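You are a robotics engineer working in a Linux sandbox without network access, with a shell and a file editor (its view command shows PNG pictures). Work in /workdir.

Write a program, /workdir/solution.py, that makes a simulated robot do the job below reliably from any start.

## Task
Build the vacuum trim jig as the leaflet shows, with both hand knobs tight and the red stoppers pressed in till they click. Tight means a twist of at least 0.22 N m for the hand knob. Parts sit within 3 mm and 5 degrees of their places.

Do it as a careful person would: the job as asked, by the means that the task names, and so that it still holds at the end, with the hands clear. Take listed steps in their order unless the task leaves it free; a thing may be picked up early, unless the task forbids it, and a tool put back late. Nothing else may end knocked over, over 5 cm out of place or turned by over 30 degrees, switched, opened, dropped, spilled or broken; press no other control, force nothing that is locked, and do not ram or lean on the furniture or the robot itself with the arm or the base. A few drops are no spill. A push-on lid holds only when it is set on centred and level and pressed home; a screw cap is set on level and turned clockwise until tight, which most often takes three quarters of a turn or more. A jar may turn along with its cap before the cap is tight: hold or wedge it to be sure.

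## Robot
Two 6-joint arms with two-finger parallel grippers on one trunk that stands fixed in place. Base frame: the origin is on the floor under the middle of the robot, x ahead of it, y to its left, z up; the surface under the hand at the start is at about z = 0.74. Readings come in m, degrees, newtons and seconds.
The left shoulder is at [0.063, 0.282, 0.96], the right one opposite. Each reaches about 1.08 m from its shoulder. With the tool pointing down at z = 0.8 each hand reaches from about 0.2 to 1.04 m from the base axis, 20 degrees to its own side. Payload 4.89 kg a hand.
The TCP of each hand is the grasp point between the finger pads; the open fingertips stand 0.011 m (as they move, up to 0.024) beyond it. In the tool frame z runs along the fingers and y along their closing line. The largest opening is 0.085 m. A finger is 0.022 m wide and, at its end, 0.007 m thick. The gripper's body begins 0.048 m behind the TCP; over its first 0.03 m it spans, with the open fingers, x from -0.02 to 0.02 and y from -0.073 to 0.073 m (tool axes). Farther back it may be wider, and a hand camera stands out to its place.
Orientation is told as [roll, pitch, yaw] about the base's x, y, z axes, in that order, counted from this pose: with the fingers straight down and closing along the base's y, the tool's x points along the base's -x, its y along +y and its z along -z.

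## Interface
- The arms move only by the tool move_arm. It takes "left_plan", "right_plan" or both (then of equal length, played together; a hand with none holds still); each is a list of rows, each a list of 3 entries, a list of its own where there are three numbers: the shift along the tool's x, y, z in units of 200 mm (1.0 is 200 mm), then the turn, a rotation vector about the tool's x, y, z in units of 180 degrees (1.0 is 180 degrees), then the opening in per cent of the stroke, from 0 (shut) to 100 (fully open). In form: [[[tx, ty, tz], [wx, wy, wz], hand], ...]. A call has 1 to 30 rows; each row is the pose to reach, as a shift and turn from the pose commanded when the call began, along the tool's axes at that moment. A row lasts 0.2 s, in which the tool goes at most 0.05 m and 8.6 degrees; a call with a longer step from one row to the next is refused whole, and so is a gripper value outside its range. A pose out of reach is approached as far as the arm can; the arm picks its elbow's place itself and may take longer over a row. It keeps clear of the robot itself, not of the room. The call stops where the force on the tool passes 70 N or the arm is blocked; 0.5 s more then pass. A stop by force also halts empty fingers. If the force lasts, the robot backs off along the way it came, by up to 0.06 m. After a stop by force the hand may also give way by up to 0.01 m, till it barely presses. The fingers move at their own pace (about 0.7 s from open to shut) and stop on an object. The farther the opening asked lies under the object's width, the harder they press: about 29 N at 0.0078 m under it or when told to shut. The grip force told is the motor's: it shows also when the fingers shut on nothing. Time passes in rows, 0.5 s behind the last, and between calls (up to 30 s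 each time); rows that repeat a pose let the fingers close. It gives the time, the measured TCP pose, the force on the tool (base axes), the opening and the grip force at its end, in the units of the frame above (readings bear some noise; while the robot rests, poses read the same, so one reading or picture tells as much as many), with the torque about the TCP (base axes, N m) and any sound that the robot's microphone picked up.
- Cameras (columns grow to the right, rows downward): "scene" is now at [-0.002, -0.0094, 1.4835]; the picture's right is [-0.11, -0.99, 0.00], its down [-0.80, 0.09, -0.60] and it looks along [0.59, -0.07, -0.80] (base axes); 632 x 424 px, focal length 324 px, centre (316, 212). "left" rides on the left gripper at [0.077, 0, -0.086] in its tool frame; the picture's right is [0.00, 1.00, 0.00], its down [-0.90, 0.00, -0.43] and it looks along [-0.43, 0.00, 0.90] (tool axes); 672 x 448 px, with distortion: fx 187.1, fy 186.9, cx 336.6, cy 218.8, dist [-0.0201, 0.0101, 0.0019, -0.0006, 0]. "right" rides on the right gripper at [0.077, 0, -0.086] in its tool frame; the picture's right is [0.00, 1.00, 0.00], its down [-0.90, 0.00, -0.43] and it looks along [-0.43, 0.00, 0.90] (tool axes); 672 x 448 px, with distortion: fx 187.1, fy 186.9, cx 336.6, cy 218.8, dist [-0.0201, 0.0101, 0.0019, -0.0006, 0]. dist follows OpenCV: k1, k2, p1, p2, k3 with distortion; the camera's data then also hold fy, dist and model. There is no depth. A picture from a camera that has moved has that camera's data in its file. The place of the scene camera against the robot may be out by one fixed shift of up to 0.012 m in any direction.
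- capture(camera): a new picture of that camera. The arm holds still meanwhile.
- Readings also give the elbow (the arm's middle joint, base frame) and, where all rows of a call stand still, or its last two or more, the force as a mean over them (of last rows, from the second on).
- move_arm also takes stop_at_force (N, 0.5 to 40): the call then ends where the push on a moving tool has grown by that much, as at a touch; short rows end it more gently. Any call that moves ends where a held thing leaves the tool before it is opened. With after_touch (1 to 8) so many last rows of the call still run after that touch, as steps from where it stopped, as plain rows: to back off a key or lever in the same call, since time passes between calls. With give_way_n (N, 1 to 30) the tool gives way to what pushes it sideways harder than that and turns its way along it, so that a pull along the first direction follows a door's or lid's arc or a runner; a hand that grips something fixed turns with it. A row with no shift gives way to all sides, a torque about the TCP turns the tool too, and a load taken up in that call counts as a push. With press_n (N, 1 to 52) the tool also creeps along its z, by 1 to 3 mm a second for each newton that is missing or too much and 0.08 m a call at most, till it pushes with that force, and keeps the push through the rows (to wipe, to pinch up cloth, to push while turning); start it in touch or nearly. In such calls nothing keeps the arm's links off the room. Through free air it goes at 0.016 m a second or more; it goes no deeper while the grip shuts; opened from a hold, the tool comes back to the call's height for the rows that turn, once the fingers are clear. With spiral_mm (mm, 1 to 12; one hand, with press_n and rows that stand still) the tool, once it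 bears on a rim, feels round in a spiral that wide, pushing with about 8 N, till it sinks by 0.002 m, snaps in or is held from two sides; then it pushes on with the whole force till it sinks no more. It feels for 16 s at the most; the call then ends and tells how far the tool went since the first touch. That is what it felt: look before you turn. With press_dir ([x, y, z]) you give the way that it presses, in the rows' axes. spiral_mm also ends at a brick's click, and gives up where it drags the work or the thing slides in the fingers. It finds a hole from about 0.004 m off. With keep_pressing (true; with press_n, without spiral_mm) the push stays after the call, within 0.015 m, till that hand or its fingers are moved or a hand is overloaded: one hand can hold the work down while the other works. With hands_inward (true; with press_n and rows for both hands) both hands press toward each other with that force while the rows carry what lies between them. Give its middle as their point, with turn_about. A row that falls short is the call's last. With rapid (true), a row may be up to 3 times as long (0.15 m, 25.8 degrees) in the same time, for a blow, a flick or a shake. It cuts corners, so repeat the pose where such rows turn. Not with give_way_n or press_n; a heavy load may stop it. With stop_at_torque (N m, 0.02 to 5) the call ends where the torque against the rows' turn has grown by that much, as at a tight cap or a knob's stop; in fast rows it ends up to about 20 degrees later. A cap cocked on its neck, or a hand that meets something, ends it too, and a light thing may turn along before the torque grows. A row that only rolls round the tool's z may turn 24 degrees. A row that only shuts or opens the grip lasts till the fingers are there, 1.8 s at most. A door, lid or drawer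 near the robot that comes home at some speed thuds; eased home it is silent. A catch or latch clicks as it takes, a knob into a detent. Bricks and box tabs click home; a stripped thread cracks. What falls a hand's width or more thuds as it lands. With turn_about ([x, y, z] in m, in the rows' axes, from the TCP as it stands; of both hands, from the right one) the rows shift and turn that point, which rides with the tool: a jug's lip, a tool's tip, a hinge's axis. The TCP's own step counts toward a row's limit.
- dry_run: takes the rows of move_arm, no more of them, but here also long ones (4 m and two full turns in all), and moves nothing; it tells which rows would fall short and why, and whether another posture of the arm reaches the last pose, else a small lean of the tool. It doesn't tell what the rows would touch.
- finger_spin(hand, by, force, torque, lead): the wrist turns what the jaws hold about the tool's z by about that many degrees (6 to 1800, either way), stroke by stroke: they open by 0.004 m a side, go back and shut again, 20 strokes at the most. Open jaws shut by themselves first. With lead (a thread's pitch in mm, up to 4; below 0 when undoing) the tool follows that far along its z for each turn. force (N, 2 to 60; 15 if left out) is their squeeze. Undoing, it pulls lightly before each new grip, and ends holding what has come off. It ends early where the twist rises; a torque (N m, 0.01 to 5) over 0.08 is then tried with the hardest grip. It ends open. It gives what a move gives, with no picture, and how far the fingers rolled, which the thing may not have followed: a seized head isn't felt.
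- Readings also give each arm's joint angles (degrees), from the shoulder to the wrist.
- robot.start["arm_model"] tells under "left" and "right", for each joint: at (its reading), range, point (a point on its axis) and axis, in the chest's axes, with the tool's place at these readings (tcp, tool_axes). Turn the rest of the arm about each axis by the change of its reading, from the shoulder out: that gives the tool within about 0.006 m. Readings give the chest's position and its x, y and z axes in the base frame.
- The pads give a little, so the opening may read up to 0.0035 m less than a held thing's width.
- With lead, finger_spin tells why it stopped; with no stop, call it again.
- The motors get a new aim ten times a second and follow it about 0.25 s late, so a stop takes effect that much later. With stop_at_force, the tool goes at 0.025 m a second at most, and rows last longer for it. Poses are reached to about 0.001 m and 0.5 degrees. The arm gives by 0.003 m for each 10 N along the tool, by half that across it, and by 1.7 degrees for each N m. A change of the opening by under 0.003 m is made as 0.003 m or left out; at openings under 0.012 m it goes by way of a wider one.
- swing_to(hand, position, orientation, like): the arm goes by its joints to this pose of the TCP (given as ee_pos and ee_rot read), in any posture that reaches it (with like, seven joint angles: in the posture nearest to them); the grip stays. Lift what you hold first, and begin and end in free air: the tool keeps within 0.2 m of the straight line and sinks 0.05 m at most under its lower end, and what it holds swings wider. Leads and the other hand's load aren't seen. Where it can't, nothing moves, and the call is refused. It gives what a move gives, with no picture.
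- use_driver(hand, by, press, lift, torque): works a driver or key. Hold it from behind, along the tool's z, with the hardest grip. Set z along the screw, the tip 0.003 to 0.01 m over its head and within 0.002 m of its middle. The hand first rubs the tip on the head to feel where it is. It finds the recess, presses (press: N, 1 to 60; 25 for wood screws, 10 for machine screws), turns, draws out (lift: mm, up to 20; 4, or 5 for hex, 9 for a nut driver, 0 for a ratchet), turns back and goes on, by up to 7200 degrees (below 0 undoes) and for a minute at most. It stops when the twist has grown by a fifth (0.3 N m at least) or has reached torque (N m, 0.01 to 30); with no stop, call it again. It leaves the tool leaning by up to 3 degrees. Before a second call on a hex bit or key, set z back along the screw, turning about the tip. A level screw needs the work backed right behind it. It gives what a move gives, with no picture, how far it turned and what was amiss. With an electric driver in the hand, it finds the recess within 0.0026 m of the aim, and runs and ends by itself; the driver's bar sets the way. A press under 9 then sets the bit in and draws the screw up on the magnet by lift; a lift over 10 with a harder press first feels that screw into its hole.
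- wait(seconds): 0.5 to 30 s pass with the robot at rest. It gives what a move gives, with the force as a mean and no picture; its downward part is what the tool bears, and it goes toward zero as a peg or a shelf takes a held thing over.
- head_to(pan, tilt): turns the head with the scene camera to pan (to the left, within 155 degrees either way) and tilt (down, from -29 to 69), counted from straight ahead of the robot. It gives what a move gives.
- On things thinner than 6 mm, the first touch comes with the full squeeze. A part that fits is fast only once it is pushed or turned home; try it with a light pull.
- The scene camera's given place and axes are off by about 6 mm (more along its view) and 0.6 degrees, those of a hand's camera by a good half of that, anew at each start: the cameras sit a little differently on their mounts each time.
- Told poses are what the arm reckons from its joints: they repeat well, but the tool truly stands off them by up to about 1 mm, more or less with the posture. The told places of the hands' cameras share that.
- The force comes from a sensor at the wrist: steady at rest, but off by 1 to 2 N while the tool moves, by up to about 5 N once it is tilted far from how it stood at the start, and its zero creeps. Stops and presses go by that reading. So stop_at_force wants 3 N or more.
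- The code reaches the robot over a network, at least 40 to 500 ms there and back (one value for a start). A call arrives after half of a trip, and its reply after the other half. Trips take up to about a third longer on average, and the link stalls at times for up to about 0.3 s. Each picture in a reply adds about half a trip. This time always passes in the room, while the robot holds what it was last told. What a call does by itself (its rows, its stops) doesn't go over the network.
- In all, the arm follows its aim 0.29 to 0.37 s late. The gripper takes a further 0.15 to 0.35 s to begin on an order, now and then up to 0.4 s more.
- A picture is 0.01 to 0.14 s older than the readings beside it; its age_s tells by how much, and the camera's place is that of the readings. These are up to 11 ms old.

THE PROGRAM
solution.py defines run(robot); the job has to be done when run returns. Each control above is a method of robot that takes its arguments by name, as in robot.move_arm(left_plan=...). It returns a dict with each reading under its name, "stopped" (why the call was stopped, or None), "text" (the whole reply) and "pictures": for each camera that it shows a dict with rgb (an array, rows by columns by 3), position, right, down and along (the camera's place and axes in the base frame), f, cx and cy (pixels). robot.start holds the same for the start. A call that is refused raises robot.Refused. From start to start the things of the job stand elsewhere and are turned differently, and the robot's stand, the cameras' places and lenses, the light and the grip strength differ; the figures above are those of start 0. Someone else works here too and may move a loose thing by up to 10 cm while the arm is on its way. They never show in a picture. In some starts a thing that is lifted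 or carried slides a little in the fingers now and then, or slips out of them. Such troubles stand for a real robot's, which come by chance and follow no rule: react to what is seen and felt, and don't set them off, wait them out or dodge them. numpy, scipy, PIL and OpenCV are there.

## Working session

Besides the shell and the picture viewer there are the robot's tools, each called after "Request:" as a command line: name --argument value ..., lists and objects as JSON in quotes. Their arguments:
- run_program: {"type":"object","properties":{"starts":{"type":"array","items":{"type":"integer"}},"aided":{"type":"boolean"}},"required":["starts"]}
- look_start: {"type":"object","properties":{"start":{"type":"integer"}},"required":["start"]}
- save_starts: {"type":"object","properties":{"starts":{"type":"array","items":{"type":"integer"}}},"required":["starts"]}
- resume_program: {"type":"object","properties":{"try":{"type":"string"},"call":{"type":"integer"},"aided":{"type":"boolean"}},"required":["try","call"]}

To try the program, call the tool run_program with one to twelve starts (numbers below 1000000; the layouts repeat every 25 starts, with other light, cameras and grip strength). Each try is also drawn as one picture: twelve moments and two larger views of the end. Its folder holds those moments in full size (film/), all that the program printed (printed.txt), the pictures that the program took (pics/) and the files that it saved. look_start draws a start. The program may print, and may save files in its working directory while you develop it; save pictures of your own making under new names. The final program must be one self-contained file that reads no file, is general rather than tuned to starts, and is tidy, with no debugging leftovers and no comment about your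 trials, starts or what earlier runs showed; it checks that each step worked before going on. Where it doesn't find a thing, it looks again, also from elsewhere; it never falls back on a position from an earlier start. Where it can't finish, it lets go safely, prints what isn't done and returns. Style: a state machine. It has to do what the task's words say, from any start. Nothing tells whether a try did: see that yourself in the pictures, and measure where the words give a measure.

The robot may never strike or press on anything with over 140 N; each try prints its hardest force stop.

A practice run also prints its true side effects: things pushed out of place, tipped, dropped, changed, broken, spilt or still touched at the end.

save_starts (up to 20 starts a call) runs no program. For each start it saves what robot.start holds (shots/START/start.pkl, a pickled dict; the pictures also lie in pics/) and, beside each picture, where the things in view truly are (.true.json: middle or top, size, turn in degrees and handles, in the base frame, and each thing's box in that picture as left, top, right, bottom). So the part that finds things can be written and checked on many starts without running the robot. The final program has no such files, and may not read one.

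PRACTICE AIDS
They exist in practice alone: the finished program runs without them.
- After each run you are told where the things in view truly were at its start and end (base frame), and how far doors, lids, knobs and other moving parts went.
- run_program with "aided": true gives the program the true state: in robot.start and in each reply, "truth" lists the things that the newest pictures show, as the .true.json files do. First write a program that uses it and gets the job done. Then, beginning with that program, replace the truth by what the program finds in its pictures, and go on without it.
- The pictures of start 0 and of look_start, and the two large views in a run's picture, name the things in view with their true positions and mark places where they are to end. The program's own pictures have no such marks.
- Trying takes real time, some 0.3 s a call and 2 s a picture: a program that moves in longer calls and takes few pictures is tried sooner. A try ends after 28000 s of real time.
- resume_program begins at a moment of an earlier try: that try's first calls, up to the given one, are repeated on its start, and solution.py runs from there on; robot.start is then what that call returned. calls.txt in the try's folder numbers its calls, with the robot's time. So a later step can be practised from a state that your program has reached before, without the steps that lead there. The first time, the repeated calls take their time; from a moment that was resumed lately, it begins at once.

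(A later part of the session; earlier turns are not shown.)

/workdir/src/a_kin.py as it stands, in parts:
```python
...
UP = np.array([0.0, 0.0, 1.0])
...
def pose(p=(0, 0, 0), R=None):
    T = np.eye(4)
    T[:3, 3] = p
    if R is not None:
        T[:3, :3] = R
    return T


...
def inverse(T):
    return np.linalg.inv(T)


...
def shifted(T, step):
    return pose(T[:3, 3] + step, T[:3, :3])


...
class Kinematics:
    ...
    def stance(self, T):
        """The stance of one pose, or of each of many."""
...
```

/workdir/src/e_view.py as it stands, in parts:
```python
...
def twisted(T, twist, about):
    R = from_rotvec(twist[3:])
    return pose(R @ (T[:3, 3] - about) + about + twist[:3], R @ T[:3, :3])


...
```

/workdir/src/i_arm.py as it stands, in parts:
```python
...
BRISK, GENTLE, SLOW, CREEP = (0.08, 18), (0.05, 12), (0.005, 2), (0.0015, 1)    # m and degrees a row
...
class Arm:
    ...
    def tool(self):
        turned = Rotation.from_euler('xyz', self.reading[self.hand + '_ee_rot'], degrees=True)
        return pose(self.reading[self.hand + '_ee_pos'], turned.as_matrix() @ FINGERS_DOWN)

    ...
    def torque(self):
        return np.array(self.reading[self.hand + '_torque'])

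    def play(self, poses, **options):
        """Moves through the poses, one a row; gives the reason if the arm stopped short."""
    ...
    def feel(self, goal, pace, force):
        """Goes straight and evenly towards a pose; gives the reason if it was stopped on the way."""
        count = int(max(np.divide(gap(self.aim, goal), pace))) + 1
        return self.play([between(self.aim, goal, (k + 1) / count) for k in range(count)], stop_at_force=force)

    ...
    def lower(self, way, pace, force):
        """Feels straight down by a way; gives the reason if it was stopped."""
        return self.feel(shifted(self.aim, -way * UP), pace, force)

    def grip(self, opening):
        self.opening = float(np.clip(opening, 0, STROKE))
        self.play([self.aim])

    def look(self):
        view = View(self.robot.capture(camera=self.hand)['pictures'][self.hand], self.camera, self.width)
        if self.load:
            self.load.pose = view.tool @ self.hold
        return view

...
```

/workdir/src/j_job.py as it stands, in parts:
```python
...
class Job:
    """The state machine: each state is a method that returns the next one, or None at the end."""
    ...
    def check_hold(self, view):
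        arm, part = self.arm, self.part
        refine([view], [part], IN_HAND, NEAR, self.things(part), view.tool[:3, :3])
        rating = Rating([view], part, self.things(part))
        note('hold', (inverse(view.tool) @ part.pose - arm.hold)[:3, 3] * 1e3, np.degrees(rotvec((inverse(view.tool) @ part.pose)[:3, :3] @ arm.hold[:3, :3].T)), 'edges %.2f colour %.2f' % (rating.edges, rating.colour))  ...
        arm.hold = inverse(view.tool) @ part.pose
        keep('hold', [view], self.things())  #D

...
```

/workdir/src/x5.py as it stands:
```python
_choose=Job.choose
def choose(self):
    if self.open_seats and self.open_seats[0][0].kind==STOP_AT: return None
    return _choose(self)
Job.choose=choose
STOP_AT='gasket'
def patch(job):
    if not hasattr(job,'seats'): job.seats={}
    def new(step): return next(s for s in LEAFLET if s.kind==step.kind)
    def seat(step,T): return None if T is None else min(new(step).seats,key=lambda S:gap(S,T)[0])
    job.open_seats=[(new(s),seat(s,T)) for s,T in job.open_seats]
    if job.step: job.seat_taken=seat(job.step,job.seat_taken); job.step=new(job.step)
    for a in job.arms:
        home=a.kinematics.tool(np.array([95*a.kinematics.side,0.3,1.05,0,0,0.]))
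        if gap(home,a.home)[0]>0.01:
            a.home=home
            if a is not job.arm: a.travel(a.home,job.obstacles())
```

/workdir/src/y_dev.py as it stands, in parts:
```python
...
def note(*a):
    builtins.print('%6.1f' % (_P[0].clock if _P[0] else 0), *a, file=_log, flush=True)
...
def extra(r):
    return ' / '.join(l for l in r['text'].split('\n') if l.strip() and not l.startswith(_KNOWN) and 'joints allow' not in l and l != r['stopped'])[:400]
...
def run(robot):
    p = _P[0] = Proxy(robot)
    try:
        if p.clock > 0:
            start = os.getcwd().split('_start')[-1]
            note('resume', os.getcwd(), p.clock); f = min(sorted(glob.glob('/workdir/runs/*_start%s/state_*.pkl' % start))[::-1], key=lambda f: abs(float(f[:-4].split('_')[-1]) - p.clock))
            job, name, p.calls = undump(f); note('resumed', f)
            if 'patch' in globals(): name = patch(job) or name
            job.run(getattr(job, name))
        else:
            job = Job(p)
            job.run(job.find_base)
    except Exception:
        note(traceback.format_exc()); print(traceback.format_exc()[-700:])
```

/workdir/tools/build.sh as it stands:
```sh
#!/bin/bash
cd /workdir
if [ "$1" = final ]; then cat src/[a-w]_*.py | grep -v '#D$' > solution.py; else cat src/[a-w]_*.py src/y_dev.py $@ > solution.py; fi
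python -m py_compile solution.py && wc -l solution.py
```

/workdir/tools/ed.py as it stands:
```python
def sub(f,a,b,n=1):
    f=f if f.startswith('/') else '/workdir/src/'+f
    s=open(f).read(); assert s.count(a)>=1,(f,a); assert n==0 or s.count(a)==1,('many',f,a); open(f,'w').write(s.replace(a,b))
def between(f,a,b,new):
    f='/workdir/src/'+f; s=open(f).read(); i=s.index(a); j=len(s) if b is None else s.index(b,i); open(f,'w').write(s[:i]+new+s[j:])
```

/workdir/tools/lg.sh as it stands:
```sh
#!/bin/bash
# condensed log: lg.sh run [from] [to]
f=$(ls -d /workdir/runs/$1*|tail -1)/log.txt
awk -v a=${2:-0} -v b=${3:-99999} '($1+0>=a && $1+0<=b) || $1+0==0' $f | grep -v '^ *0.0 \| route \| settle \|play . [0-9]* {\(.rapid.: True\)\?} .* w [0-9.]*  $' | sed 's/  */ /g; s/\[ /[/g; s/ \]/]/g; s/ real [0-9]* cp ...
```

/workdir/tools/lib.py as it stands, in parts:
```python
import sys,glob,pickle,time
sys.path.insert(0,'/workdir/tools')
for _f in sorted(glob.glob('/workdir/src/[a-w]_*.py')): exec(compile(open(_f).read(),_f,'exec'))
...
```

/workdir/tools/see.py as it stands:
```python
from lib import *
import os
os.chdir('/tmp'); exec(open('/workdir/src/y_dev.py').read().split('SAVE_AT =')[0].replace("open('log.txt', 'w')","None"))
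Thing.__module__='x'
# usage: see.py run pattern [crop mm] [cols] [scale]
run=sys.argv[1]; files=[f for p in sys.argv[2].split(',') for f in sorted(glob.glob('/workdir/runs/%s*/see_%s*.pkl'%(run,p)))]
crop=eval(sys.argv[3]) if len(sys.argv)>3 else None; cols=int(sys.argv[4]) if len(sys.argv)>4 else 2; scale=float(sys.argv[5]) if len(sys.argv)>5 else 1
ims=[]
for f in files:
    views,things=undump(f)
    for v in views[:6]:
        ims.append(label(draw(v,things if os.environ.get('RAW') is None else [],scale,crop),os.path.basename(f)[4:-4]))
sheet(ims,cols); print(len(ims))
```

Request:
resume_program --try "027_start20" --call 312

```text
start 20: the program ran to its end; ended at 727 s after 116 calls; force stops 0; side effects: fx knob1 is still touched; picture: runs/028_start20/film.png
truly, at the start (base frame, m): jig base middle [0.503, 0.15, 0.797], turned -90.0 degrees; long wall middle [0.49, 0.442, 0.771], turned 3.0 degrees; long wall middle [0.52, 0.375, 0.771], turned -4.0 degrees; plain end wall middle [0.333, -0.188, 0.767], turned 107.0 degrees; holed baffle middle [0.582, -0.138, 0.767], turned 68.0 degrees; hose end wall middle [0.402, -0.098, 0.767], turned 178.0 degrees; fiber gasket middle [0.463, 0.556, 0.756], turned 5.0 degrees; resin nest middle [0.499, -0.329, 0.754], turned 169.0 degrees; crown block middle [0.322, -0.098, 0.751], turned -82.0 degrees; dowel pin middle [0.263, 0.09, 0.757], turned 152.0 degrees; spacer ring middle [0.294, 0.445, 0.745], turned 26.0 degrees; tooling ball middle [0.267, 0.249, 0.76], turned -90.0 degrees; flanged bushing middle [0.264, -0.051, 0.752], turned 170.0 degrees; dowel pin middle [0.277, 0.322, 0.757], turned -113.0 degrees; spacer ring middle [0.325, 0.336, 0.745], turned -86.0 degrees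; tooling ball middle [0.354, 0.393, 0.76], turned -143.0 degrees
truly, at the end (base frame, m): jig base middle [0.503, 0.15, 0.797], turned -90.0 degrees; long wall middle [0.555, 0.151, 0.788], turned 90.0 degrees; long wall middle [0.451, 0.151, 0.788], turned -90.0 degrees; hose end wall middle [0.504, 0.025, 0.792], turned -89.0 degrees; fiber gasket middle [0.503, 0.15, 0.822], turned -90.0 degrees; resin nest middle [0.504, 0.151, 0.838], turned -90.0 degrees; crown block middle [0.322, -0.098, 0.751], turned -82.0 degrees; dowel pin middle [0.263, 0.09, 0.757], turned 152.0 degrees; flanged bushing middle [0.569, -0.003, 0.762], turned -153.0 degrees; dowel pin middle [0.277, 0.322, 0.757], turned -113.0 degrees; spacer ring middle [0.504, 0.071, 0.841], turned 4.0 degrees; tooling ball middle [0.437, -0.003, 0.771], turned 159.0 degrees; hand knob middle [0.307, 0.122, 0.774], turned -90.0 degrees; port stopper middle [0.307, 0.066, 0.759], turned -90.0 degrees; hand knob middle [0.447, -0.078, 0.779], turned -110.0 degrees; port stopper middle [0.266, 0.122, 0.75], turned -162.0 degrees
```

```bash
cd /workdir && W=170 tools/lg.sh 028 | grep -v "play\|== [^s]" | head -100
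```

```text
 518.2 resume /workdir/runs/028_start20 518.2
 518.2 resumed /workdir/runs/027_start20/state_0312_517.9.pkl
 518.2 == seat call 312 gasket
 522.7 hold [0.03 0.07 -0.03] [0.12 -0.01 -0.03] edges 0.81 colour 0.98
 522.7 base seen [0.37 0.36 0.36] [-0.02 -0.01 -0.05] edges 0.75
 527.7 over part off [-0.25 -0.06 35.98] [-0.38 0.03 -179.98] F [0.8 -0.4 -0.9] T [0.07 0.16 0.]
 529.6 entered part off [0.22 0.28 32.87] [0.07 -0.18 179.92] F [-0.8 -1.9 0.] T [0.11 0.02 -0.02]
 529.6 RETRY gasket
 531.2 hold [0.01 0.05 0.06] [0.07 0.05 -0.08] edges 0.83 colour 0.98
 531.2 base seen [0.61 -0.38 0.49] [-0.03 -0. -0.06] edges 0.79
 533.0 over part off [-0.21 -0.01 34.69] [-0.14 0.08 -179.95] F [-0.5 0. -0.9] T [0.01 -0.03 0.01]
 534.8 entered part off [-0.12 -0.31 29.09] [0.14 -0.08 179.95] F [1.1 -0.2 -1.2] T [0. 0.2 -0.01]
 537.4 home part off [-0.01 -0.11 7.09] [-0.14 0.08 -179.95] F [0.2 0. -0.7] T [0. 0.08 0.]
 537.4 hold [0.01 -0.02 0.09] [-0.06 -0.01 0.04] edges 0.82 colour 0.99
 537.4 height 7.6
 543.0 base seen [-0.29 -0.09 -0.1] [-0. -0. -0.15] edges 0.79
 543.0 SEATED gasket [0.56 -0.05 0.09] [-0.16 0.14 -179.87] edges 0.82 colour 0.97
 543.0 plan nest right cost 0.5 tilts 0 0 w 0.042 seat [0. 0. 84.] drop 0.0
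 551.3 fetch nest moved 0.7 0.0 edges 0.79 colour 0.72
 559.7 gripped 42.0 for 42.0 34.8
 560.9 hold [0.34 0.09 0.49] [-0.08 0.14 0.09] edges 0.72 colour 0.63
 560.9 == seat call 337 nest
 566.0 hold [-0.17 0.02 0.08] [-0.08 0.19 0.05] edges 0.71 colour 0.76
 566.0 base seen [0. 0. 0.] [0. 0. 0.] edges 0.00
 572.6 over part off [-0.19 0.26 31.63] [0.04 -0.14 -0.05] F [-0.1 1. -4.4] T [-0.14 -0.01 0.01]
 574.5 entered part off [-0.09 0.06 28.03] [0.04 -0.14 -0.05] F [-0.7 0.1 -5.3] T [-0.1 -0.04 0.02]
 574.5 RETRY nest
 576.1 hold [-0. 0.01 0.02] [0.02 0.03 -0.01] edges 0.71 colour 0.67
 576.1 base seen [0. 0. 0.] [0. 0. 0.] edges 0.00
 585.9 over part off [-0.1 0.11 31.3] [0.16 0.33 -0.05] F [-0.2 0.7 -4.8] T [-0.1 -0.03 -0.01]
 587.9 entered part off [-0.1 0.31 24.] [0.16 0.33 0.05] F [-0.7 0.6 -4.1] T [-0.12 -0.03 0.04]
 590.5 home part off [0.28 0.15 0.4] [0.06 0.03 -0.05] F [0.1 0.6 -3.6] T [-0.23 0.06 0.04]
 590.5 hold [-0. 0.02 -0.11] [-0.07 -0.04 -0.03] edges 0.70 colour 0.73
 590.5 height 1.3
 595.6 base seen [0.29 -1.49 -1.26] [0.01 0.03 0.21] edges 0.75
 595.6 SEATED nest [-0.78 1.46 1.43] [0.23 0.02 -0.09] edges 0.78 colour 0.57
 608.5 inspect ring moved 0.5 0.0 worth 122 edges 0.89 colour 1.00
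 608.5 plan ring left cost 1.7 tilts 15 15 w 0.022 seat [-80. 0. 96.] drop 0.0
 617.4 fetch ring moved 0.1 0.0 edges 0.89 colour 1.00
 625.3 gripped 22.0 for 22.0 35.4
 626.5 hold [0.52 -0. 0.4] [0.01 0.15 0.] edges 0.67 colour 1.00
 626.5 == seat call 372 ring
 630.6 hold [-0.13 -0. 0.] [0. -0.56 0.] edges 0.80 colour 0.98
 630.6 base seen [-0.09 1.95 0.16] [-0.06 -0.01 -0.2] edges 0.81
 637.2 over part off [0.01 0.24 19.05] [-0.01 0.13 90.26] F [0.1 -1. -0.9] T [0.13 0.06 -0.05]
 639.0 entered part off [0.35 -0.06 16.45] [-0.09 0.06 90.29] F [-0.7 -1. -0.5] T [0.08 0.04 -0.04]
 639.0 RETRY ring
 640.6 hold [-0.06 -0. 0.02] [0.01 -0.21 0.] edges 0.81 colour 0.97
 640.6 base seen [0.02 -0.14 0.13] [-0.09 -0. 0.01] edges 0.81
 642.4 over part off [0.23 -0.2 18.73] [0.07 -0.11 90.28] F [0.3 -1.1 0.1] T [0.14 0.06 -0.05]
 644.2 entered part off [0.43 -0.1 13.63] [0.07 -0.11 90.28] F [-0.2 -0.5 -0.4] T [0.01 0.07 -0.01]
 646.2 home part off [0.18 -0.3 0.03] [-0. -0.18 90.21] F [-0.5 -3.3 1.1] T [0.06 0.03 -0.04]
 646.2 hold [0.07 0.05 -0.12] [0.04 -0.13 0.01] edges 0.67 colour 0.93
 646.2 height 0.7
 652.0 base seen [-0.15 0.12 -0.01] [-0.05 0. -0.04] edges 0.80
 652.0 SEATED ring [0.02 -0.15 0.77] [0.01 -0.04 90.33] edges 0.77 colour 1.00
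 659.1 inspect ring moved 0.2 0.0 worth 130 edges 0.83 colour 1.00
 659.1 plan ring left cost 1.9 tilts 15 15 w 0.022 seat [80. 0. 96.] drop 0.0
 667.8 fetch ring moved 0.2 0.0 edges 0.86 colour 1.00
 675.8 gripped 22.0 for 22.0 34.7
 677.0 hold [-0.34 0.04 -0.29] [0.02 0.04 0.] edges 0.50 colour 1.00
 677.0 == seat call 401 ring
 681.8 hold [-0.16 -0.03 -0.06] [-0.01 -0.71 -0.] edges 0.82 colour 1.00
 681.8 base seen [0.05 -0.21 0.66] [-0.08 0.04 0.04] edges 0.83
 688.4 over part off [-0.2 -0.06 19.36] [0.05 -0.22 90.01] F [-0.4 -1. -0.3] T [0.14 -0.02 -0.05]
 690.4 entered part off [0.19 -0.21 12.46] [0.13 -0.29 90.11] F [0.2 -1. -0.2] T [0.11 0.07 -0.04]
 692.4 home part off [0.49 -0.36 0.36] [0.05 -0.22 90.11] F [-0.6 -0.6 0.2] T [0.09 -0.06 -0.03]
 692.4 hold [0.05 0. -0.12] [0. -0.27 0.] edges 0.64 colour 0.98
 692.4 height 0.9
 697.9 base seen [-0.17 0.03 0.56] [-0.07 0.01 0.] edges 0.84
 697.9 SEATED ring [0.03 -0.03 0.7] [0.02 -0.02 89.89] edges 0.81 colour 1.00
 711.5 inspect knob moved 0.7 0.3 worth 217 edges 0.54 colour 0.97
 711.5 plan knob left cost 5.1 tilts 57 45 w 0.044 seat [-80. 0. 106.] drop 0.0
 716.2 fetch knob moved 1.1 0.5 edges 0.66 colour 0.72
 725.0 gripped 44.0 for 44.0 34.7
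 726.2 hold [-1.21 0.08 0.9] [-0.1 -3.59 0.05] edges 0.75 colour 0.78
 726.2 == seat call 428 knob
```

```bash
cd /workdir && grep "== choose" runs/028_start20/log.txt | tail -1; cat > src/x4.py <<'EOF'
STOP_AT='dowel'
_patch=patch
def patch(job):
    _patch(job); job.loose.sort(key=lambda t:-t.pose[2,2])
_fg=face_grasps
@cache
def face_grasps(kind):
    gs=_fg(kind)
    if kind!='knob': return gs
    g=copy(gs[0]); k=(g.tools[:,2,2]<-0.999)&(np.abs(g.tools[:,0,3])<1e-4); g.tools,g.cost=g.tools[k],g.cost[k]; return [g]
_insert=Job.insert
def insert(self):
    if self.part.kind!='knob': return _insert(self)
    arm, part, step, goal = self.arm, self.part, self.step, self.goal
    rep = lambda tag: note('Q',tag, (inverse(goal) @ part.pose)[:3, 3] * 1e3, 'spin %.0f'%arm.kinematics.stance(arm.tool)[5], 'F', arm.force, 'T', arm.torque, 'w %.1f'%(arm.width*1e3), extra(arm.reading))
    rep('over')
    arm.lower(0.008, CREEP, 4); rep('touch')
    self.check_hold(arm.look()); rep('look')
    return self.tighten
def tighten(self):
    return None
Job.insert=insert; Job.tighten=tighten
EOF
tools/build.sh src/x5.py src/x4.py
```

```text
 697.9 == choose call 414 real 441 cpu 11 mem 212 ring
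2086 solution.py
```

Request:
resume_program --try "028_start20" --call 414

```text
start 20: the program ran to its end; ended at 735 s after 20 calls; force stops 0; side effects: fx knob0 is still touched; picture: runs/029_start20/film.png
truly, at the start (base frame, m): jig base middle [0.503, 0.15, 0.797], turned -90.0 degrees; long wall middle [0.49, 0.442, 0.771], turned 3.0 degrees; long wall middle [0.52, 0.375, 0.771], turned -4.0 degrees; plain end wall middle [0.333, -0.188, 0.767], turned 107.0 degrees; holed baffle middle [0.582, -0.138, 0.767], turned 68.0 degrees; hose end wall middle [0.402, -0.098, 0.767], turned 178.0 degrees; fiber gasket middle [0.463, 0.556, 0.756], turned 5.0 degrees; resin nest middle [0.499, -0.329, 0.754], turned 169.0 degrees; crown block middle [0.322, -0.098, 0.751], turned -82.0 degrees; dowel pin middle [0.263, 0.09, 0.757], turned 152.0 degrees; spacer ring middle [0.294, 0.445, 0.745], turned 26.0 degrees; tooling ball middle [0.267, 0.249, 0.76], turned -90.0 degrees; flanged bushing middle [0.264, -0.051, 0.752], turned 170.0 degrees; dowel pin middle [0.277, 0.322, 0.757], turned -113.0 degrees; spacer ring middle [0.325, 0.336, 0.745], turned -86.0 degrees; tooling ball middle [0.354, 0.393, 0.76], turned -143.0 degrees
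truly, at the end (base frame, m): jig base middle [0.503, 0.15, 0.797], turned -90.0 degrees; long wall middle [0.451, 0.151, 0.788], turned -90.0 degrees; fiber gasket middle [0.503, 0.15, 0.822], turned -90.0 degrees; resin nest middle [0.504, 0.151, 0.838], turned -90.0 degrees; crown block middle [0.322, -0.098, 0.751], turned -82.0 degrees; dowel pin middle [0.263, 0.09, 0.757], turned 152.0 degrees; spacer ring middle [0.504, 0.231, 0.841], turned -2.0 degrees; tooling ball middle [0.437, 0.303, 0.771], turned -91.0 degrees; flanged bushing middle [0.569, -0.003, 0.762], turned -153.0 degrees; dowel pin middle [0.277, 0.322, 0.757], turned -113.0 degrees; spacer ring middle [0.504, 0.071, 0.841], turned 4.0 degrees; tooling ball middle [0.437, -0.003, 0.771], turned 159.0 degrees; hand knob middle [0.503, 0.23, 0.867], turned -90.0 degrees; port stopper middle [0.307, 0.066, 0.759], turned -90.0 degrees; hand knob middle [0.447, -0.078, 0.749], turned -109.0 degrees; port stopper middle [0.266, 0.122, 0.75], turned -162.0 degrees
```

```bash
cd /workdir && W=220 tools/lg.sh 029 | head -40; python tools/see.py 029 '*fetch,*hold' None 2 1
```

```text
 698.2 resume /workdir/runs/029_start20 698.2
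 698.2 resumed /workdir/runs/028_start20/state_0414_697.9.pkl
 698.2 == choose call 414 ring
 698.2 == inspect call 414 knob
 704.9 inspect knob moved 0.3 0.0 worth 145 edges 0.68 colour 0.89
 704.9 == plan call 418 knob
 704.9 plan knob right cost 0.8 tilts 0 0 w 0.012 seat [-80. 0. 106.] drop 0.0
 704.9 == fetch call 418 knob
 714.4 fetch knob moved 0.1 0.4 edges 0.60 colour 0.63
 720.9 play r 7 {'stop_at_force': 6} off [0.44 0.26 -0.03] F [0.3 0.2 0.7] w 26.4 
 722.7 gripped 13.2 for 12.0 35.2
 723.9 hold [0.7 -0.02 0.73] [-0. 2.45 -0.03] edges 0.69 colour 0.82
 723.9 == seat call 427 knob
 727.3 == aim call 428 knob
 727.3 hold [-0.02 -0.01 0.13] [0. -0.02 -0.02] edges 0.72 colour 0.77
 727.3 base seen [-0.62 0.12 -0.05] [0.03 0.01 0.05] edges 0.67
 732.3 == insert call 432 knob
 732.3 Q over [-0.13 -0.32 10.01] spin 44 F [-0.2 0.2 -0.3] T [-0.02 -0.02 0.01] w 12.8 
 734.1 play r 6 {'stop_at_force': 4} off [-0.93 -0.16 3.5] F [-0.5 0.7 0.4] w 12.8 stopped in row 5 (right hand): FORCE 
 734.1 Q touch [0.64 -0.79 5.21] spin 44 F [-0.5 0.7 0.4] T [-0.12 -0.06 0.01] w 12.8 
 734.1 hold [0.47 -0.03 0.24] [0.01 1.75 -0.03] edges 0.62 colour 0.83
 734.1 Q look [0.74 -0.45 5.95] spin 44 F [-0.5 0.7 0.4] T [-0.12 -0.06 0.01] w 12.8 
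 734.1 == tighten call 434 knob
4
```

View /workdir/view/a.png

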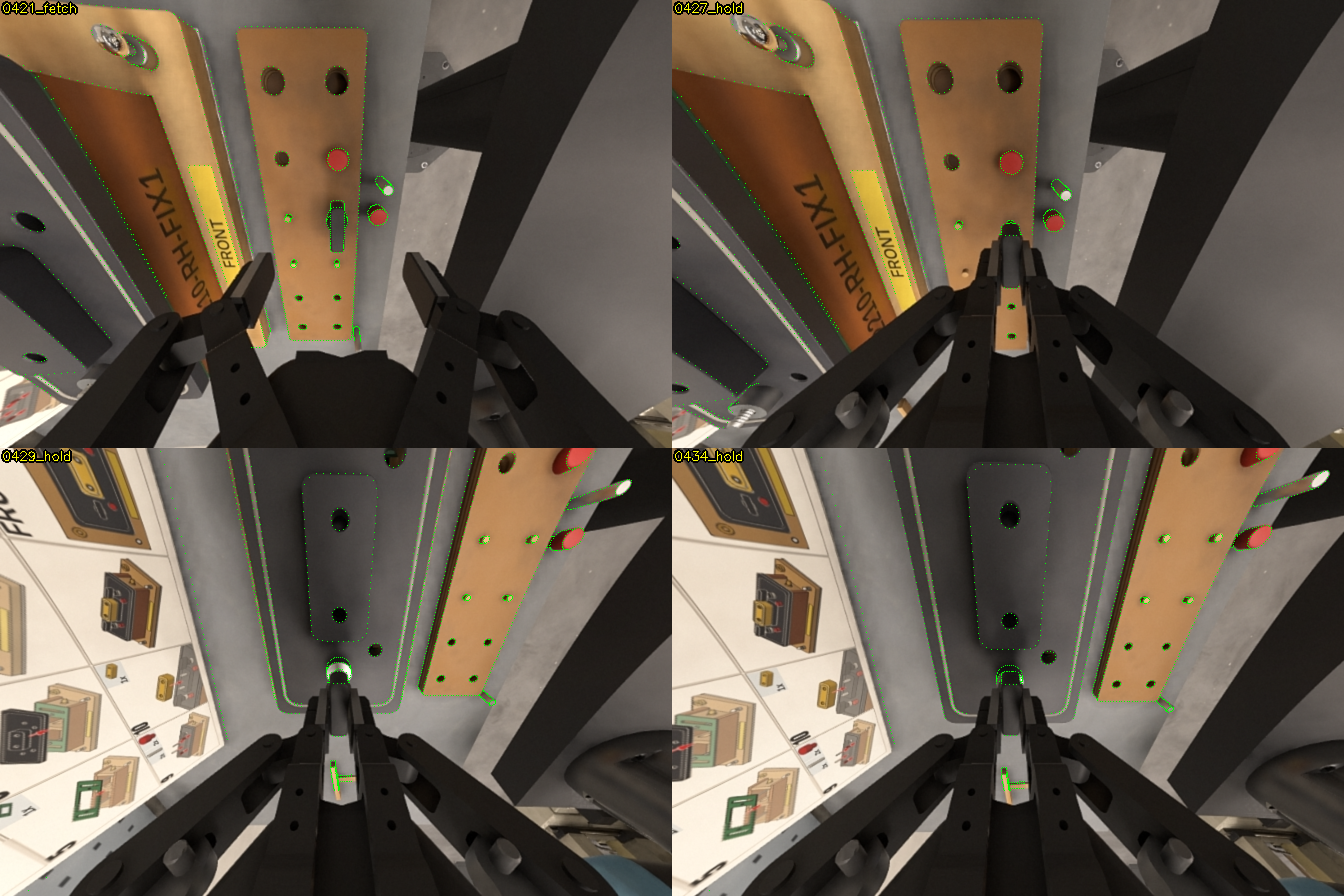

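```bash
cd /workdir && cat >> src/x4.py <<'EOF'
def tighten(self):
    arm, part, step, goal = self.arm, self.part, self.step, self.goal
    rep = lambda tag: note('Q',tag, (inverse(goal) @ part.pose)[:3, 3] * 1e3, 'spin %.0f'%arm.kinematics.stance(arm.tool)[5], 'F', arm.force, 'T', arm.torque, 'w %.1f'%(arm.width*1e3), extra(arm.reading))
    def turned(deg): return twisted(arm.aim,np.r_[0,0,0,0,0,np.radians(deg)],goal[:3,3])
    for stroke in range(8):
        for q in range(3):
            st=arm.play([turned(-10*k) for k in range(1,7)],press_n=5,stop_at_torque=0.2); rep('turn %d %d'%(stroke,q))
            if st: return None
        if stroke==0:
            arm.feel(shifted(arm.aim,0.003*UP),(0.0005,1),4); rep('pull')
        arm.load=None; arm.grip(0.056)
        arm.play([turned(22.5*k) for k in range(1,9)]); arm.grip(0); arm.load=part; rep('regrip')
Job.tighten=tighten
EOF
tools/build.sh src/x5.py src/x4.py
```

```text
2099 solution.py
```

Request:
resume_program --try "029_start20" --call 434

```text
start 20: the program ran to its end; ended at 846 s after 49 calls; force stops 0; side effects: fx knob0 is still touched; picture: runs/030_start20/film.png
truly, at the start (base frame, m): jig base middle [0.503, 0.15, 0.797], turned -90.0 degrees; long wall middle [0.49, 0.442, 0.771], turned 3.0 degrees; long wall middle [0.52, 0.375, 0.771], turned -4.0 degrees; plain end wall middle [0.333, -0.188, 0.767], turned 107.0 degrees; holed baffle middle [0.582, -0.138, 0.767], turned 68.0 degrees; hose end wall middle [0.402, -0.098, 0.767], turned 178.0 degrees; fiber gasket middle [0.463, 0.556, 0.756], turned 5.0 degrees; resin nest middle [0.499, -0.329, 0.754], turned 169.0 degrees; crown block middle [0.322, -0.098, 0.751], turned -82.0 degrees; dowel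 pin middle [0.263, 0.09, 0.757], turned 152.0 degrees; spacer ring middle [0.294, 0.445, 0.745], turned 26.0 degrees; tooling ball middle [0.267, 0.249, 0.76], turned -90.0 degrees; flanged bushing middle [0.264, -0.051, 0.752], turned 170.0 degrees; dowel pin middle [0.277, 0.322, 0.757], turned -113.0 degrees; spacer ring middle [0.325, 0.336, 0.745], turned -86.0 degrees; tooling ball middle [0.354, 0.393, 0.76], turned -143.0 degrees
truly, at the end (base frame, m): jig base middle [0.505, 0.151, 0.797], turned -90.0 degrees; long wall middle [0.453, 0.152, 0.788], turned -90.0 degrees; fiber gasket middle [0.504, 0.152, 0.822], turned -90.0 degrees; resin nest middle [0.505, 0.152, 0.838], turned -90.0 degrees; crown block middle [0.322, -0.098, 0.751], turned -82.0 degrees; dowel pin middle [0.263, 0.09, 0.757], turned 152.0 degrees; spacer ring middle [0.505, 0.232, 0.841], turned -2.0 degrees; tooling ball middle [0.44, 0.304, 0.771], turned -91.0 degrees; flanged bushing middle [0.57, -0.002, 0.762], turned -153.0 degrees; dowel pin middle [0.277, 0.322, 0.757], turned -113.0 degrees; spacer ring middle [0.505, 0.072, 0.841], turned 4.0 degrees; tooling ball middle [0.437, -0.001, 0.771], turned 158.0 degrees; hand knob middle [0.505, 0.231, 0.862], turned -90.0 degrees; port stopper middle [0.307, 0.066, 0.759], turned -90.0 degrees; hand knob middle [0.447, -0.078, 0.749], turned -109.0 degrees; port stopper middle [0.266, 0.122, 0.75], turned -162.0 degrees
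```

```bash
cd /workdir && W=330 tools/lg.sh 030 | grep " Q \|stopped\|Error" | head -60
```

```text
 736.8 Q turn 0 0 [1.24 -0.59 4.65] spin -16 F [-1.9 -5. 3.9] T [-0.17 -0.01 0.03] w 12.8 
 739.0 Q turn 0 1 [1.35 -0.72 4.45] spin -77 F [-1.5 -8.8 5.] T [-0.29 0.01 0.05] w 12.8 
 741.2 Q turn 0 2 [-0.27 -0.89 4.25] spin -136 F [1.2 -8.3 5.2] T [-0.29 0.01 0.05] w 12.8 
 743.5 play r 7 {'stop_at_force': 4} off [0. 0. -3.] F [-0.7 -5.5 0.7] w 12.8 stopped in row 7 (right hand): FORCE 
 743.5 Q pull [-0.27 -0.97 4.25] spin -137 F [-0.7 -5.5 0.7] T [-0.26 -0.02 0.03] w 12.8 
 750.4 Q regrip [-0.27 -0.97 4.25] spin 44 F [-2.5 0.6 -0.6] T [-0.1 0.01 0.02] w 12.8 
 752.6 Q turn 1 0 [-1.4 1.44 4.35] spin -17 F [3.4 -1.2 4.8] T [-0.17 0.15 0.06] w 12.8 
 754.9 Q turn 1 1 [1. 1.4 4.05] spin -77 F [2.2 -2.5 5.] T [-0.2 0.08 0.05] w 12.8 
 757.1 Q turn 1 2 [2.46 -0.9 3.85] spin -137 F [-0.9 -6.1 4.6] T [0.16 0.04 0.06] w 12.8 
 764.4 Q regrip [2.46 -0.9 3.85] spin 44 F [-3. 0.9 0.4] T [-0.11 -0.04 0.01] w 12.8 
 766.6 Q turn 2 0 [-2.43 2.98 2.15] spin -16 F [1.1 0.5 3.3] T [-0.11 0.15 0.06] w 12.8 
 768.8 Q turn 2 1 [1.88 3.06 1.85] spin -77 F [-0.7 -2. 4.7] T [-0.09 0.12 0.05] w 12.8 
 771.0 Q turn 2 2 [4.06 -0.85 1.55] spin -136 F [-2.4 -2.1 4.8] T [-0.11 0.05 0.07] w 12.8 
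 778.3 Q regrip [4.06 -0.85 1.55] spin 44 F [-3.9 0.7 5.6] T [-0.13 0.09 0.] w 12.8 
 780.5 Q turn 3 0 [-3.09 4.22 1.55] spin -16 F [-1.3 2.5 3.3] T [-0.13 0.01 0.03] w 12.8 
 782.7 Q turn 3 1 [2.54 4. 1.55] spin -76 F [-2.5 1.7 3.2] T [-0.26 0. 0.05] w 12.8 
 784.9 Q turn 3 2 [4.89 -0.73 1.25] spin -136 F [-2.7 -0.2 4.7] T [-0.16 0.16 0.05] w 12.8 
 791.9 Q regrip [4.89 -0.73 1.25] spin 44 F [-4.7 0.1 5.2] T [-0.04 0.09 0.01] w 13.2 
 794.1 Q turn 4 0 [-2.75 4.06 1.15] spin -16 F [-2.4 4.9 4.6] T [-0.26 0.29 0.02] w 12.8 
 796.3 Q turn 4 1 [2.31 4.03 0.75] spin -76 F [-4.3 2.6 4.] T [-0.2 0.33 0.06] w 12.8 
 798.5 Q turn 4 2 [4.65 -0.23 0.65] spin -136 F [-4.3 1.7 4.6] T [-0.09 0.41 0.07] w 12.8 
 805.5 Q regrip [4.65 -0.23 0.65] spin 44 F [-5.7 -1.1 5.5] T [-0.08 0.16 -0.01] w 13.2 
 807.7 Q turn 5 0 [-2.22 3.14 0.05] spin -16 F [-7.6 2.6 2.7] T [-0.13 0.2 0.01] w 12.8 
 809.9 Q turn 5 1 [1.73 2.98 -0.25] spin -76 F [-9.8 1.9 5.1] T [-0.16 0.19 0.06] w 12.8 
 812.1 Q turn 5 2 [3.21 -0.37 -0.45] spin -136 F [-9.6 0.5 5.7] T [-0.21 0.23 0.09] w 12.8 
 819.0 Q regrip [3.21 -0.37 -0.45] spin 44 F [-5.5 0.5 4.6] T [0. 0.23 0.02] w 13.2 
 821.2 Q turn 6 0 [-1.56 3.85 -0.35] spin -16 F [-7.9 3.9 4.9] T [-0.22 0.18 0.03] w 13.2 
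 823.4 Q turn 6 1 [0.63 3.68 -0.35] spin -76 F [-5.8 7.2 4.] T [0.01 0.25 0.03] w 12.8 
 825.6 Q turn 6 2 [2.64 1.85 -0.66] spin -136 F [-3.1 11.3 3.5] T [0.04 0.32 0.06] w 12.8 
 832.8 Q regrip [2.64 1.85 -0.66] spin 44 F [4. 0.6 3.1] T [-0.1 -0.11 -0.01] w 12.8 
 835.0 Q turn 7 0 [0.74 1.06 -1.45] spin -16 F [-6.1 1.3 3.7] T [-0.05 0.19 0.05] w 12.8 
 837.2 Q turn 7 1 [-0.09 0.73 -1.36] spin -76 F [-2.1 5.5 4.] T [-0.1 0.09 0.03] w 12.8 
 839.4 Q turn 7 2 [-0.72 1.51 -1.96] spin -136 F [0.5 10.1 4.7] T [-0.18 0.04 0.04] w 12.8 
 846.3 Q regrip [-0.72 1.51 -1.96] spin 44 F [5.9 0.8 3.8] T [-0.08 0.01 0.] w 12.8 
```

```bash
cd /workdir && python - <<'EOF'
import sys; sys.path.insert(0,'/workdir/tools')
from ed import *
sub('y_dev.py',"note('resumed', f)\n","""note('resumed', f)
            if abs(float(f[:-4].split('_')[-1]) - p.clock) > 1:
                for a in job.arms: a.reading = p.start; a.aim = a.tool
""")
EOF
tail -2 runs/030_start20/calls.txt; cat >> src/x4.py <<'EOF'
def tighten(self):
    arm, part, step, goal = self.arm, self.part, self.step, self.goal
    rep = lambda tag: note('Q',tag, 'z %.1f'%(arm.tool[2,3]*1e3), 'spin %.1f'%arm.kinematics.stance(arm.tool)[5], 'F', arm.force, 'T', arm.torque, 'w %.1f'%(arm.width*1e3), extra(arm.reading))
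    arm.load=None; arm.opening=0
    centre=goal[:3,3]+(0.0015,0.001,0)
    def turned(deg): return twisted(arm.aim,np.r_[0,0,0,0,0,np.radians(deg)],centre)
    for stroke in range(4):
        for q in range(12):
            st=arm.play([turned(-5*k) for k in range(1,4)],stop_at_torque=0.25); rep('turn %d %d'%(stroke,q))
            if st or arm.torque[2]>0.3 or arm.torque[2]<-0.3:
                for j in range(4):
                    arm.play([turned(-2)]); rep('more')
                    if abs(arm.torque[2])>0.5: break
                arm.grip(0.056); rep('open')
                return None
        arm.grip(0.056)
        arm.play([turned(22.5*k) for k in range(1,9)]); arm.grip(0); rep('regrip')
Job.tighten=tighten
EOF
tools/build.sh src/x5.py src/x4.py
```

```text
482 844.3 s move_arm
483 846.3 s move_arm
2119 solution.py
```

Request:
resume_program --try "030_start20" --call 483

```text
start 20: the program ran to its end; ended at 916 s after 42 calls; force stops 0; side effects: none; picture: runs/031_start20/film.png
truly, at the start (base frame, m): jig base middle [0.503, 0.15, 0.797], turned -90.0 degrees; long wall middle [0.49, 0.442, 0.771], turned 3.0 degrees; long wall middle [0.52, 0.375, 0.771], turned -4.0 degrees; plain end wall middle [0.333, -0.188, 0.767], turned 107.0 degrees; holed baffle middle [0.582, -0.138, 0.767], turned 68.0 degrees; hose end wall middle [0.402, -0.098, 0.767], turned 178.0 degrees; fiber gasket middle [0.463, 0.556, 0.756], turned 5.0 degrees; resin nest middle [0.499, -0.329, 0.754], turned 169.0 degrees; crown block middle [0.322, -0.098, 0.751], turned -82.0 degrees; dowel pin middle [0.263, 0.09, 0.757], turned 152.0 degrees; spacer ring middle [0.294, 0.445, 0.745], turned 26.0 degrees; tooling ball middle [0.267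, 0.249, 0.76], turned -90.0 degrees; flanged bushing middle [0.264, -0.051, 0.752], turned 170.0 degrees; dowel pin middle [0.277, 0.322, 0.757], turned -113.0 degrees; spacer ring middle [0.325, 0.336, 0.745], turned -86.0 degrees; tooling ball middle [0.354, 0.393, 0.76], turned -143.0 degrees
truly, at the end (base frame, m): jig base middle [0.504, 0.151, 0.797], turned -90.0 degrees; long wall middle [0.452, 0.152, 0.788], turned -90.0 degrees; resin nest middle [0.504, 0.152, 0.838], turned -90.0 degrees; crown block middle [0.322, -0.098, 0.751], turned -82.0 degrees; dowel pin middle [0.263, 0.09, 0.757], turned 152.0 degrees; spacer ring middle [0.504, 0.232, 0.841], turned -2.0 degrees; tooling ball middle [0.438, 0.305, 0.771], turned -91.0 degrees; flanged bushing middle [0.569, -0.002, 0.762], turned -153.0 degrees; dowel pin middle [0.277, 0.322, 0.757], turned -113.0 degrees; spacer ring middle [0.504, 0.072, 0.841], turned 4.0 degrees; tooling ball middle [0.437, -0.001, 0.771], turned 158.0 degrees; flanged bushing middle [0.57, 0.304, 0.762], turned -150.0 degrees; hand knob middle [0.504, 0.231, 0.861], turned 158.0 degrees; port stopper middle [0.307, 0.066, 0.759], turned -90.0 degrees; hand knob middle [0.447, -0.078, 0.749], turned -109.0 degrees; port stopper middle [0.266, 0.122, 0.75], turned -162.0 degrees
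```

```bash
cd /workdir && W=330 tools/lg.sh 031 | grep " Q \|stopped\|Error" | cut -c7- | head -60; cat runs/031_start20/printed.txt
```

```text
 Q turn 0 0 z 885.0 spin 29.6 F [7. 2.9 2.7] T [-0.12 0.06 0.03] w 12.8 
 Q turn 0 1 z 885.2 spin 14.1 F [6.6 0.7 2.5] T [-0.14 -0.09 0.03] w 12.8 
 Q turn 0 2 z 885.1 spin -0.9 F [6.2 0.2 3.] T [-0.06 -0.08 0.02] w 12.8 
 Q turn 0 3 z 885.0 spin -16.1 F [6.6 -0.2 2.6] T [0.02 -0.06 0.04] w 12.8 
 Q turn 0 4 z 884.8 spin -31.4 F [6.8 -0.4 2.6] T [0.02 -0.17 0.05] w 12.8 
 Q turn 0 5 z 885.0 spin -46.4 F [6.6 -3.1 2.4] T [-0.06 -0.19 0.04] w 12.8 
 Q turn 0 6 z 884.7 spin -61.7 F [4.5 -5.2 2.5] T [0.09 -0.13 0.04] w 12.8 
 Q turn 0 7 z 884.6 spin -76.7 F [5.3 -4.1 3.8] T [-0.01 0.09 0.04] w 12.8 
 Q turn 0 8 z 884.6 spin -91.6 F [4.2 -5. 3.1] T [-0.04 -0.19 0.05] w 12.8 
 Q turn 0 9 z 884.7 spin -106.6 F [4.1 -4.8 3.7] T [-0.03 -0.04 0.06] w 12.8 
 Q turn 0 10 z 884.8 spin -121.5 F [2.3 -5. 3.4] T [-0.08 -0.04 0.06] w 12.8 
 Q turn 0 11 z 884.4 spin -136.3 F [1.1 -5.3 2.7] T [-0.1 -0.08 0.06] w 12.8 
 Q regrip z 884.8 spin 44.6 F [4.7 0.5 3.2] T [-0.06 0.06 -0.01] w 12.8 
 Q turn 1 0 z 884.8 spin 29.6 F [4.5 1.7 2.8] T [0.06 0.12 0.03] w 12.8 
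 Q turn 1 1 z 884.6 spin 14.3 F [3.6 -0.5 3.4] T [-0.11 0.06 0.04] w 12.8 
 Q turn 1 2 z 884.7 spin -1.1 F [4.3 0.4 3.1] T [-0.18 0.19 0.03] w 12.8 
 Q turn 1 3 z 884.4 spin -16.5 F [3.6 -1. 3.4] T [0.02 -0.14 0.04] w 12.8 
 Q turn 1 4 z 884.6 spin -31.3 F [2.9 -1.2 3.5] T [-0.08 0.18 0.04] w 12.8 
 Q turn 1 5 z 884.4 spin -46.3 F [2.1 -1.9 3.1] T [-0.05 -0.15 0.05] w 12.8 
 Q turn 1 6 z 884.3 spin -61.5 F [1.9 -1.8 2.8] T [-0.05 -0.25 0.03] w 12.8 
 Q turn 1 7 z 884.3 spin -76.4 F [2.8 -1.7 3.6] T [-0.09 -0.15 0.04] w 12.8 
 Q turn 1 8 z 884.2 spin -91.5 F [2.1 -2.9 3.9] T [-0.02 -0.19 0.04] w 12.8 
 Q turn 1 9 z 884.1 spin -106.6 F [1.3 -3.3 3.4] T [-0.01 -0.26 0.05] w 12.8 
 Q turn 1 10 z 884.2 spin -121.3 F [-0.1 -2.4 0.7] T [-0.07 -0.29 0.04] w 12.8 
 Q turn 1 11 z 884.0 spin -136.3 F [-1.2 -2.9 1.5] T [-0.04 -0.05 0.04] w 12.8 
 Q regrip z 883.7 spin 44.4 F [3.4 0.5 2.] T [-0.05 -0.01 0.01] w 12.8 
 Q turn 2 0 z 883.9 spin 29.6 F [3. 1.7 1.9] T [-0.13 0.05 0.04] w 12.8 
 Q turn 2 1 z 883.9 spin 14.0 F [2.9 -0.3 2.1] T [0. -0.18 0.04] w 12.8 
 Q turn 2 2 z 883.9 spin -1.1 F [2.9 -1.2 2.9] T [-0.02 0.07 0.04] w 12.8 
 Q turn 2 3 z 883.7 spin -16.3 F [3.4 -1.3 2.4] T [-0.08 0.02 0.08] w 12.8 
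 Q turn 2 4 z 883.6 spin -31.2 F [3.4 -2.2 2.] T [0.05 -0.23 0.14] w 12.8 
 Q turn 2 5 z 883.7 spin -46.3 F [4.1 -1.6 1.6] T [-0.07 -0.19 0.21] w 12.8 
 Q turn 2 6 z 883.5 spin -61.1 F [0.6 -2.4 1.4] T [0.06 -0.28 0.36] w 13.2 
 Q more z 883.5 spin -63.2 F [-0.5 -3.9 3.6] T [0.1 0.3 0.33] w 13.2 
 Q more z 883.5 spin -64.8 F [3.2 -1. 1.2] T [-0.09 -0.38 0.37] w 13.2 
 Q more z 883.5 spin -67.0 F [-1.5 -2.3 4.7] T [0.06 -0.37 0.41] w 13.2 
 Q more z 883.5 spin -69.0 F [1.7 0.7 1.5] T [0.1 0.26 0.27] w 13.2 
 Q open z 882.4 spin -69.8 F [0.1 -0.4 0.8] T [0.08 0.01 0.03] w 55.6 
```

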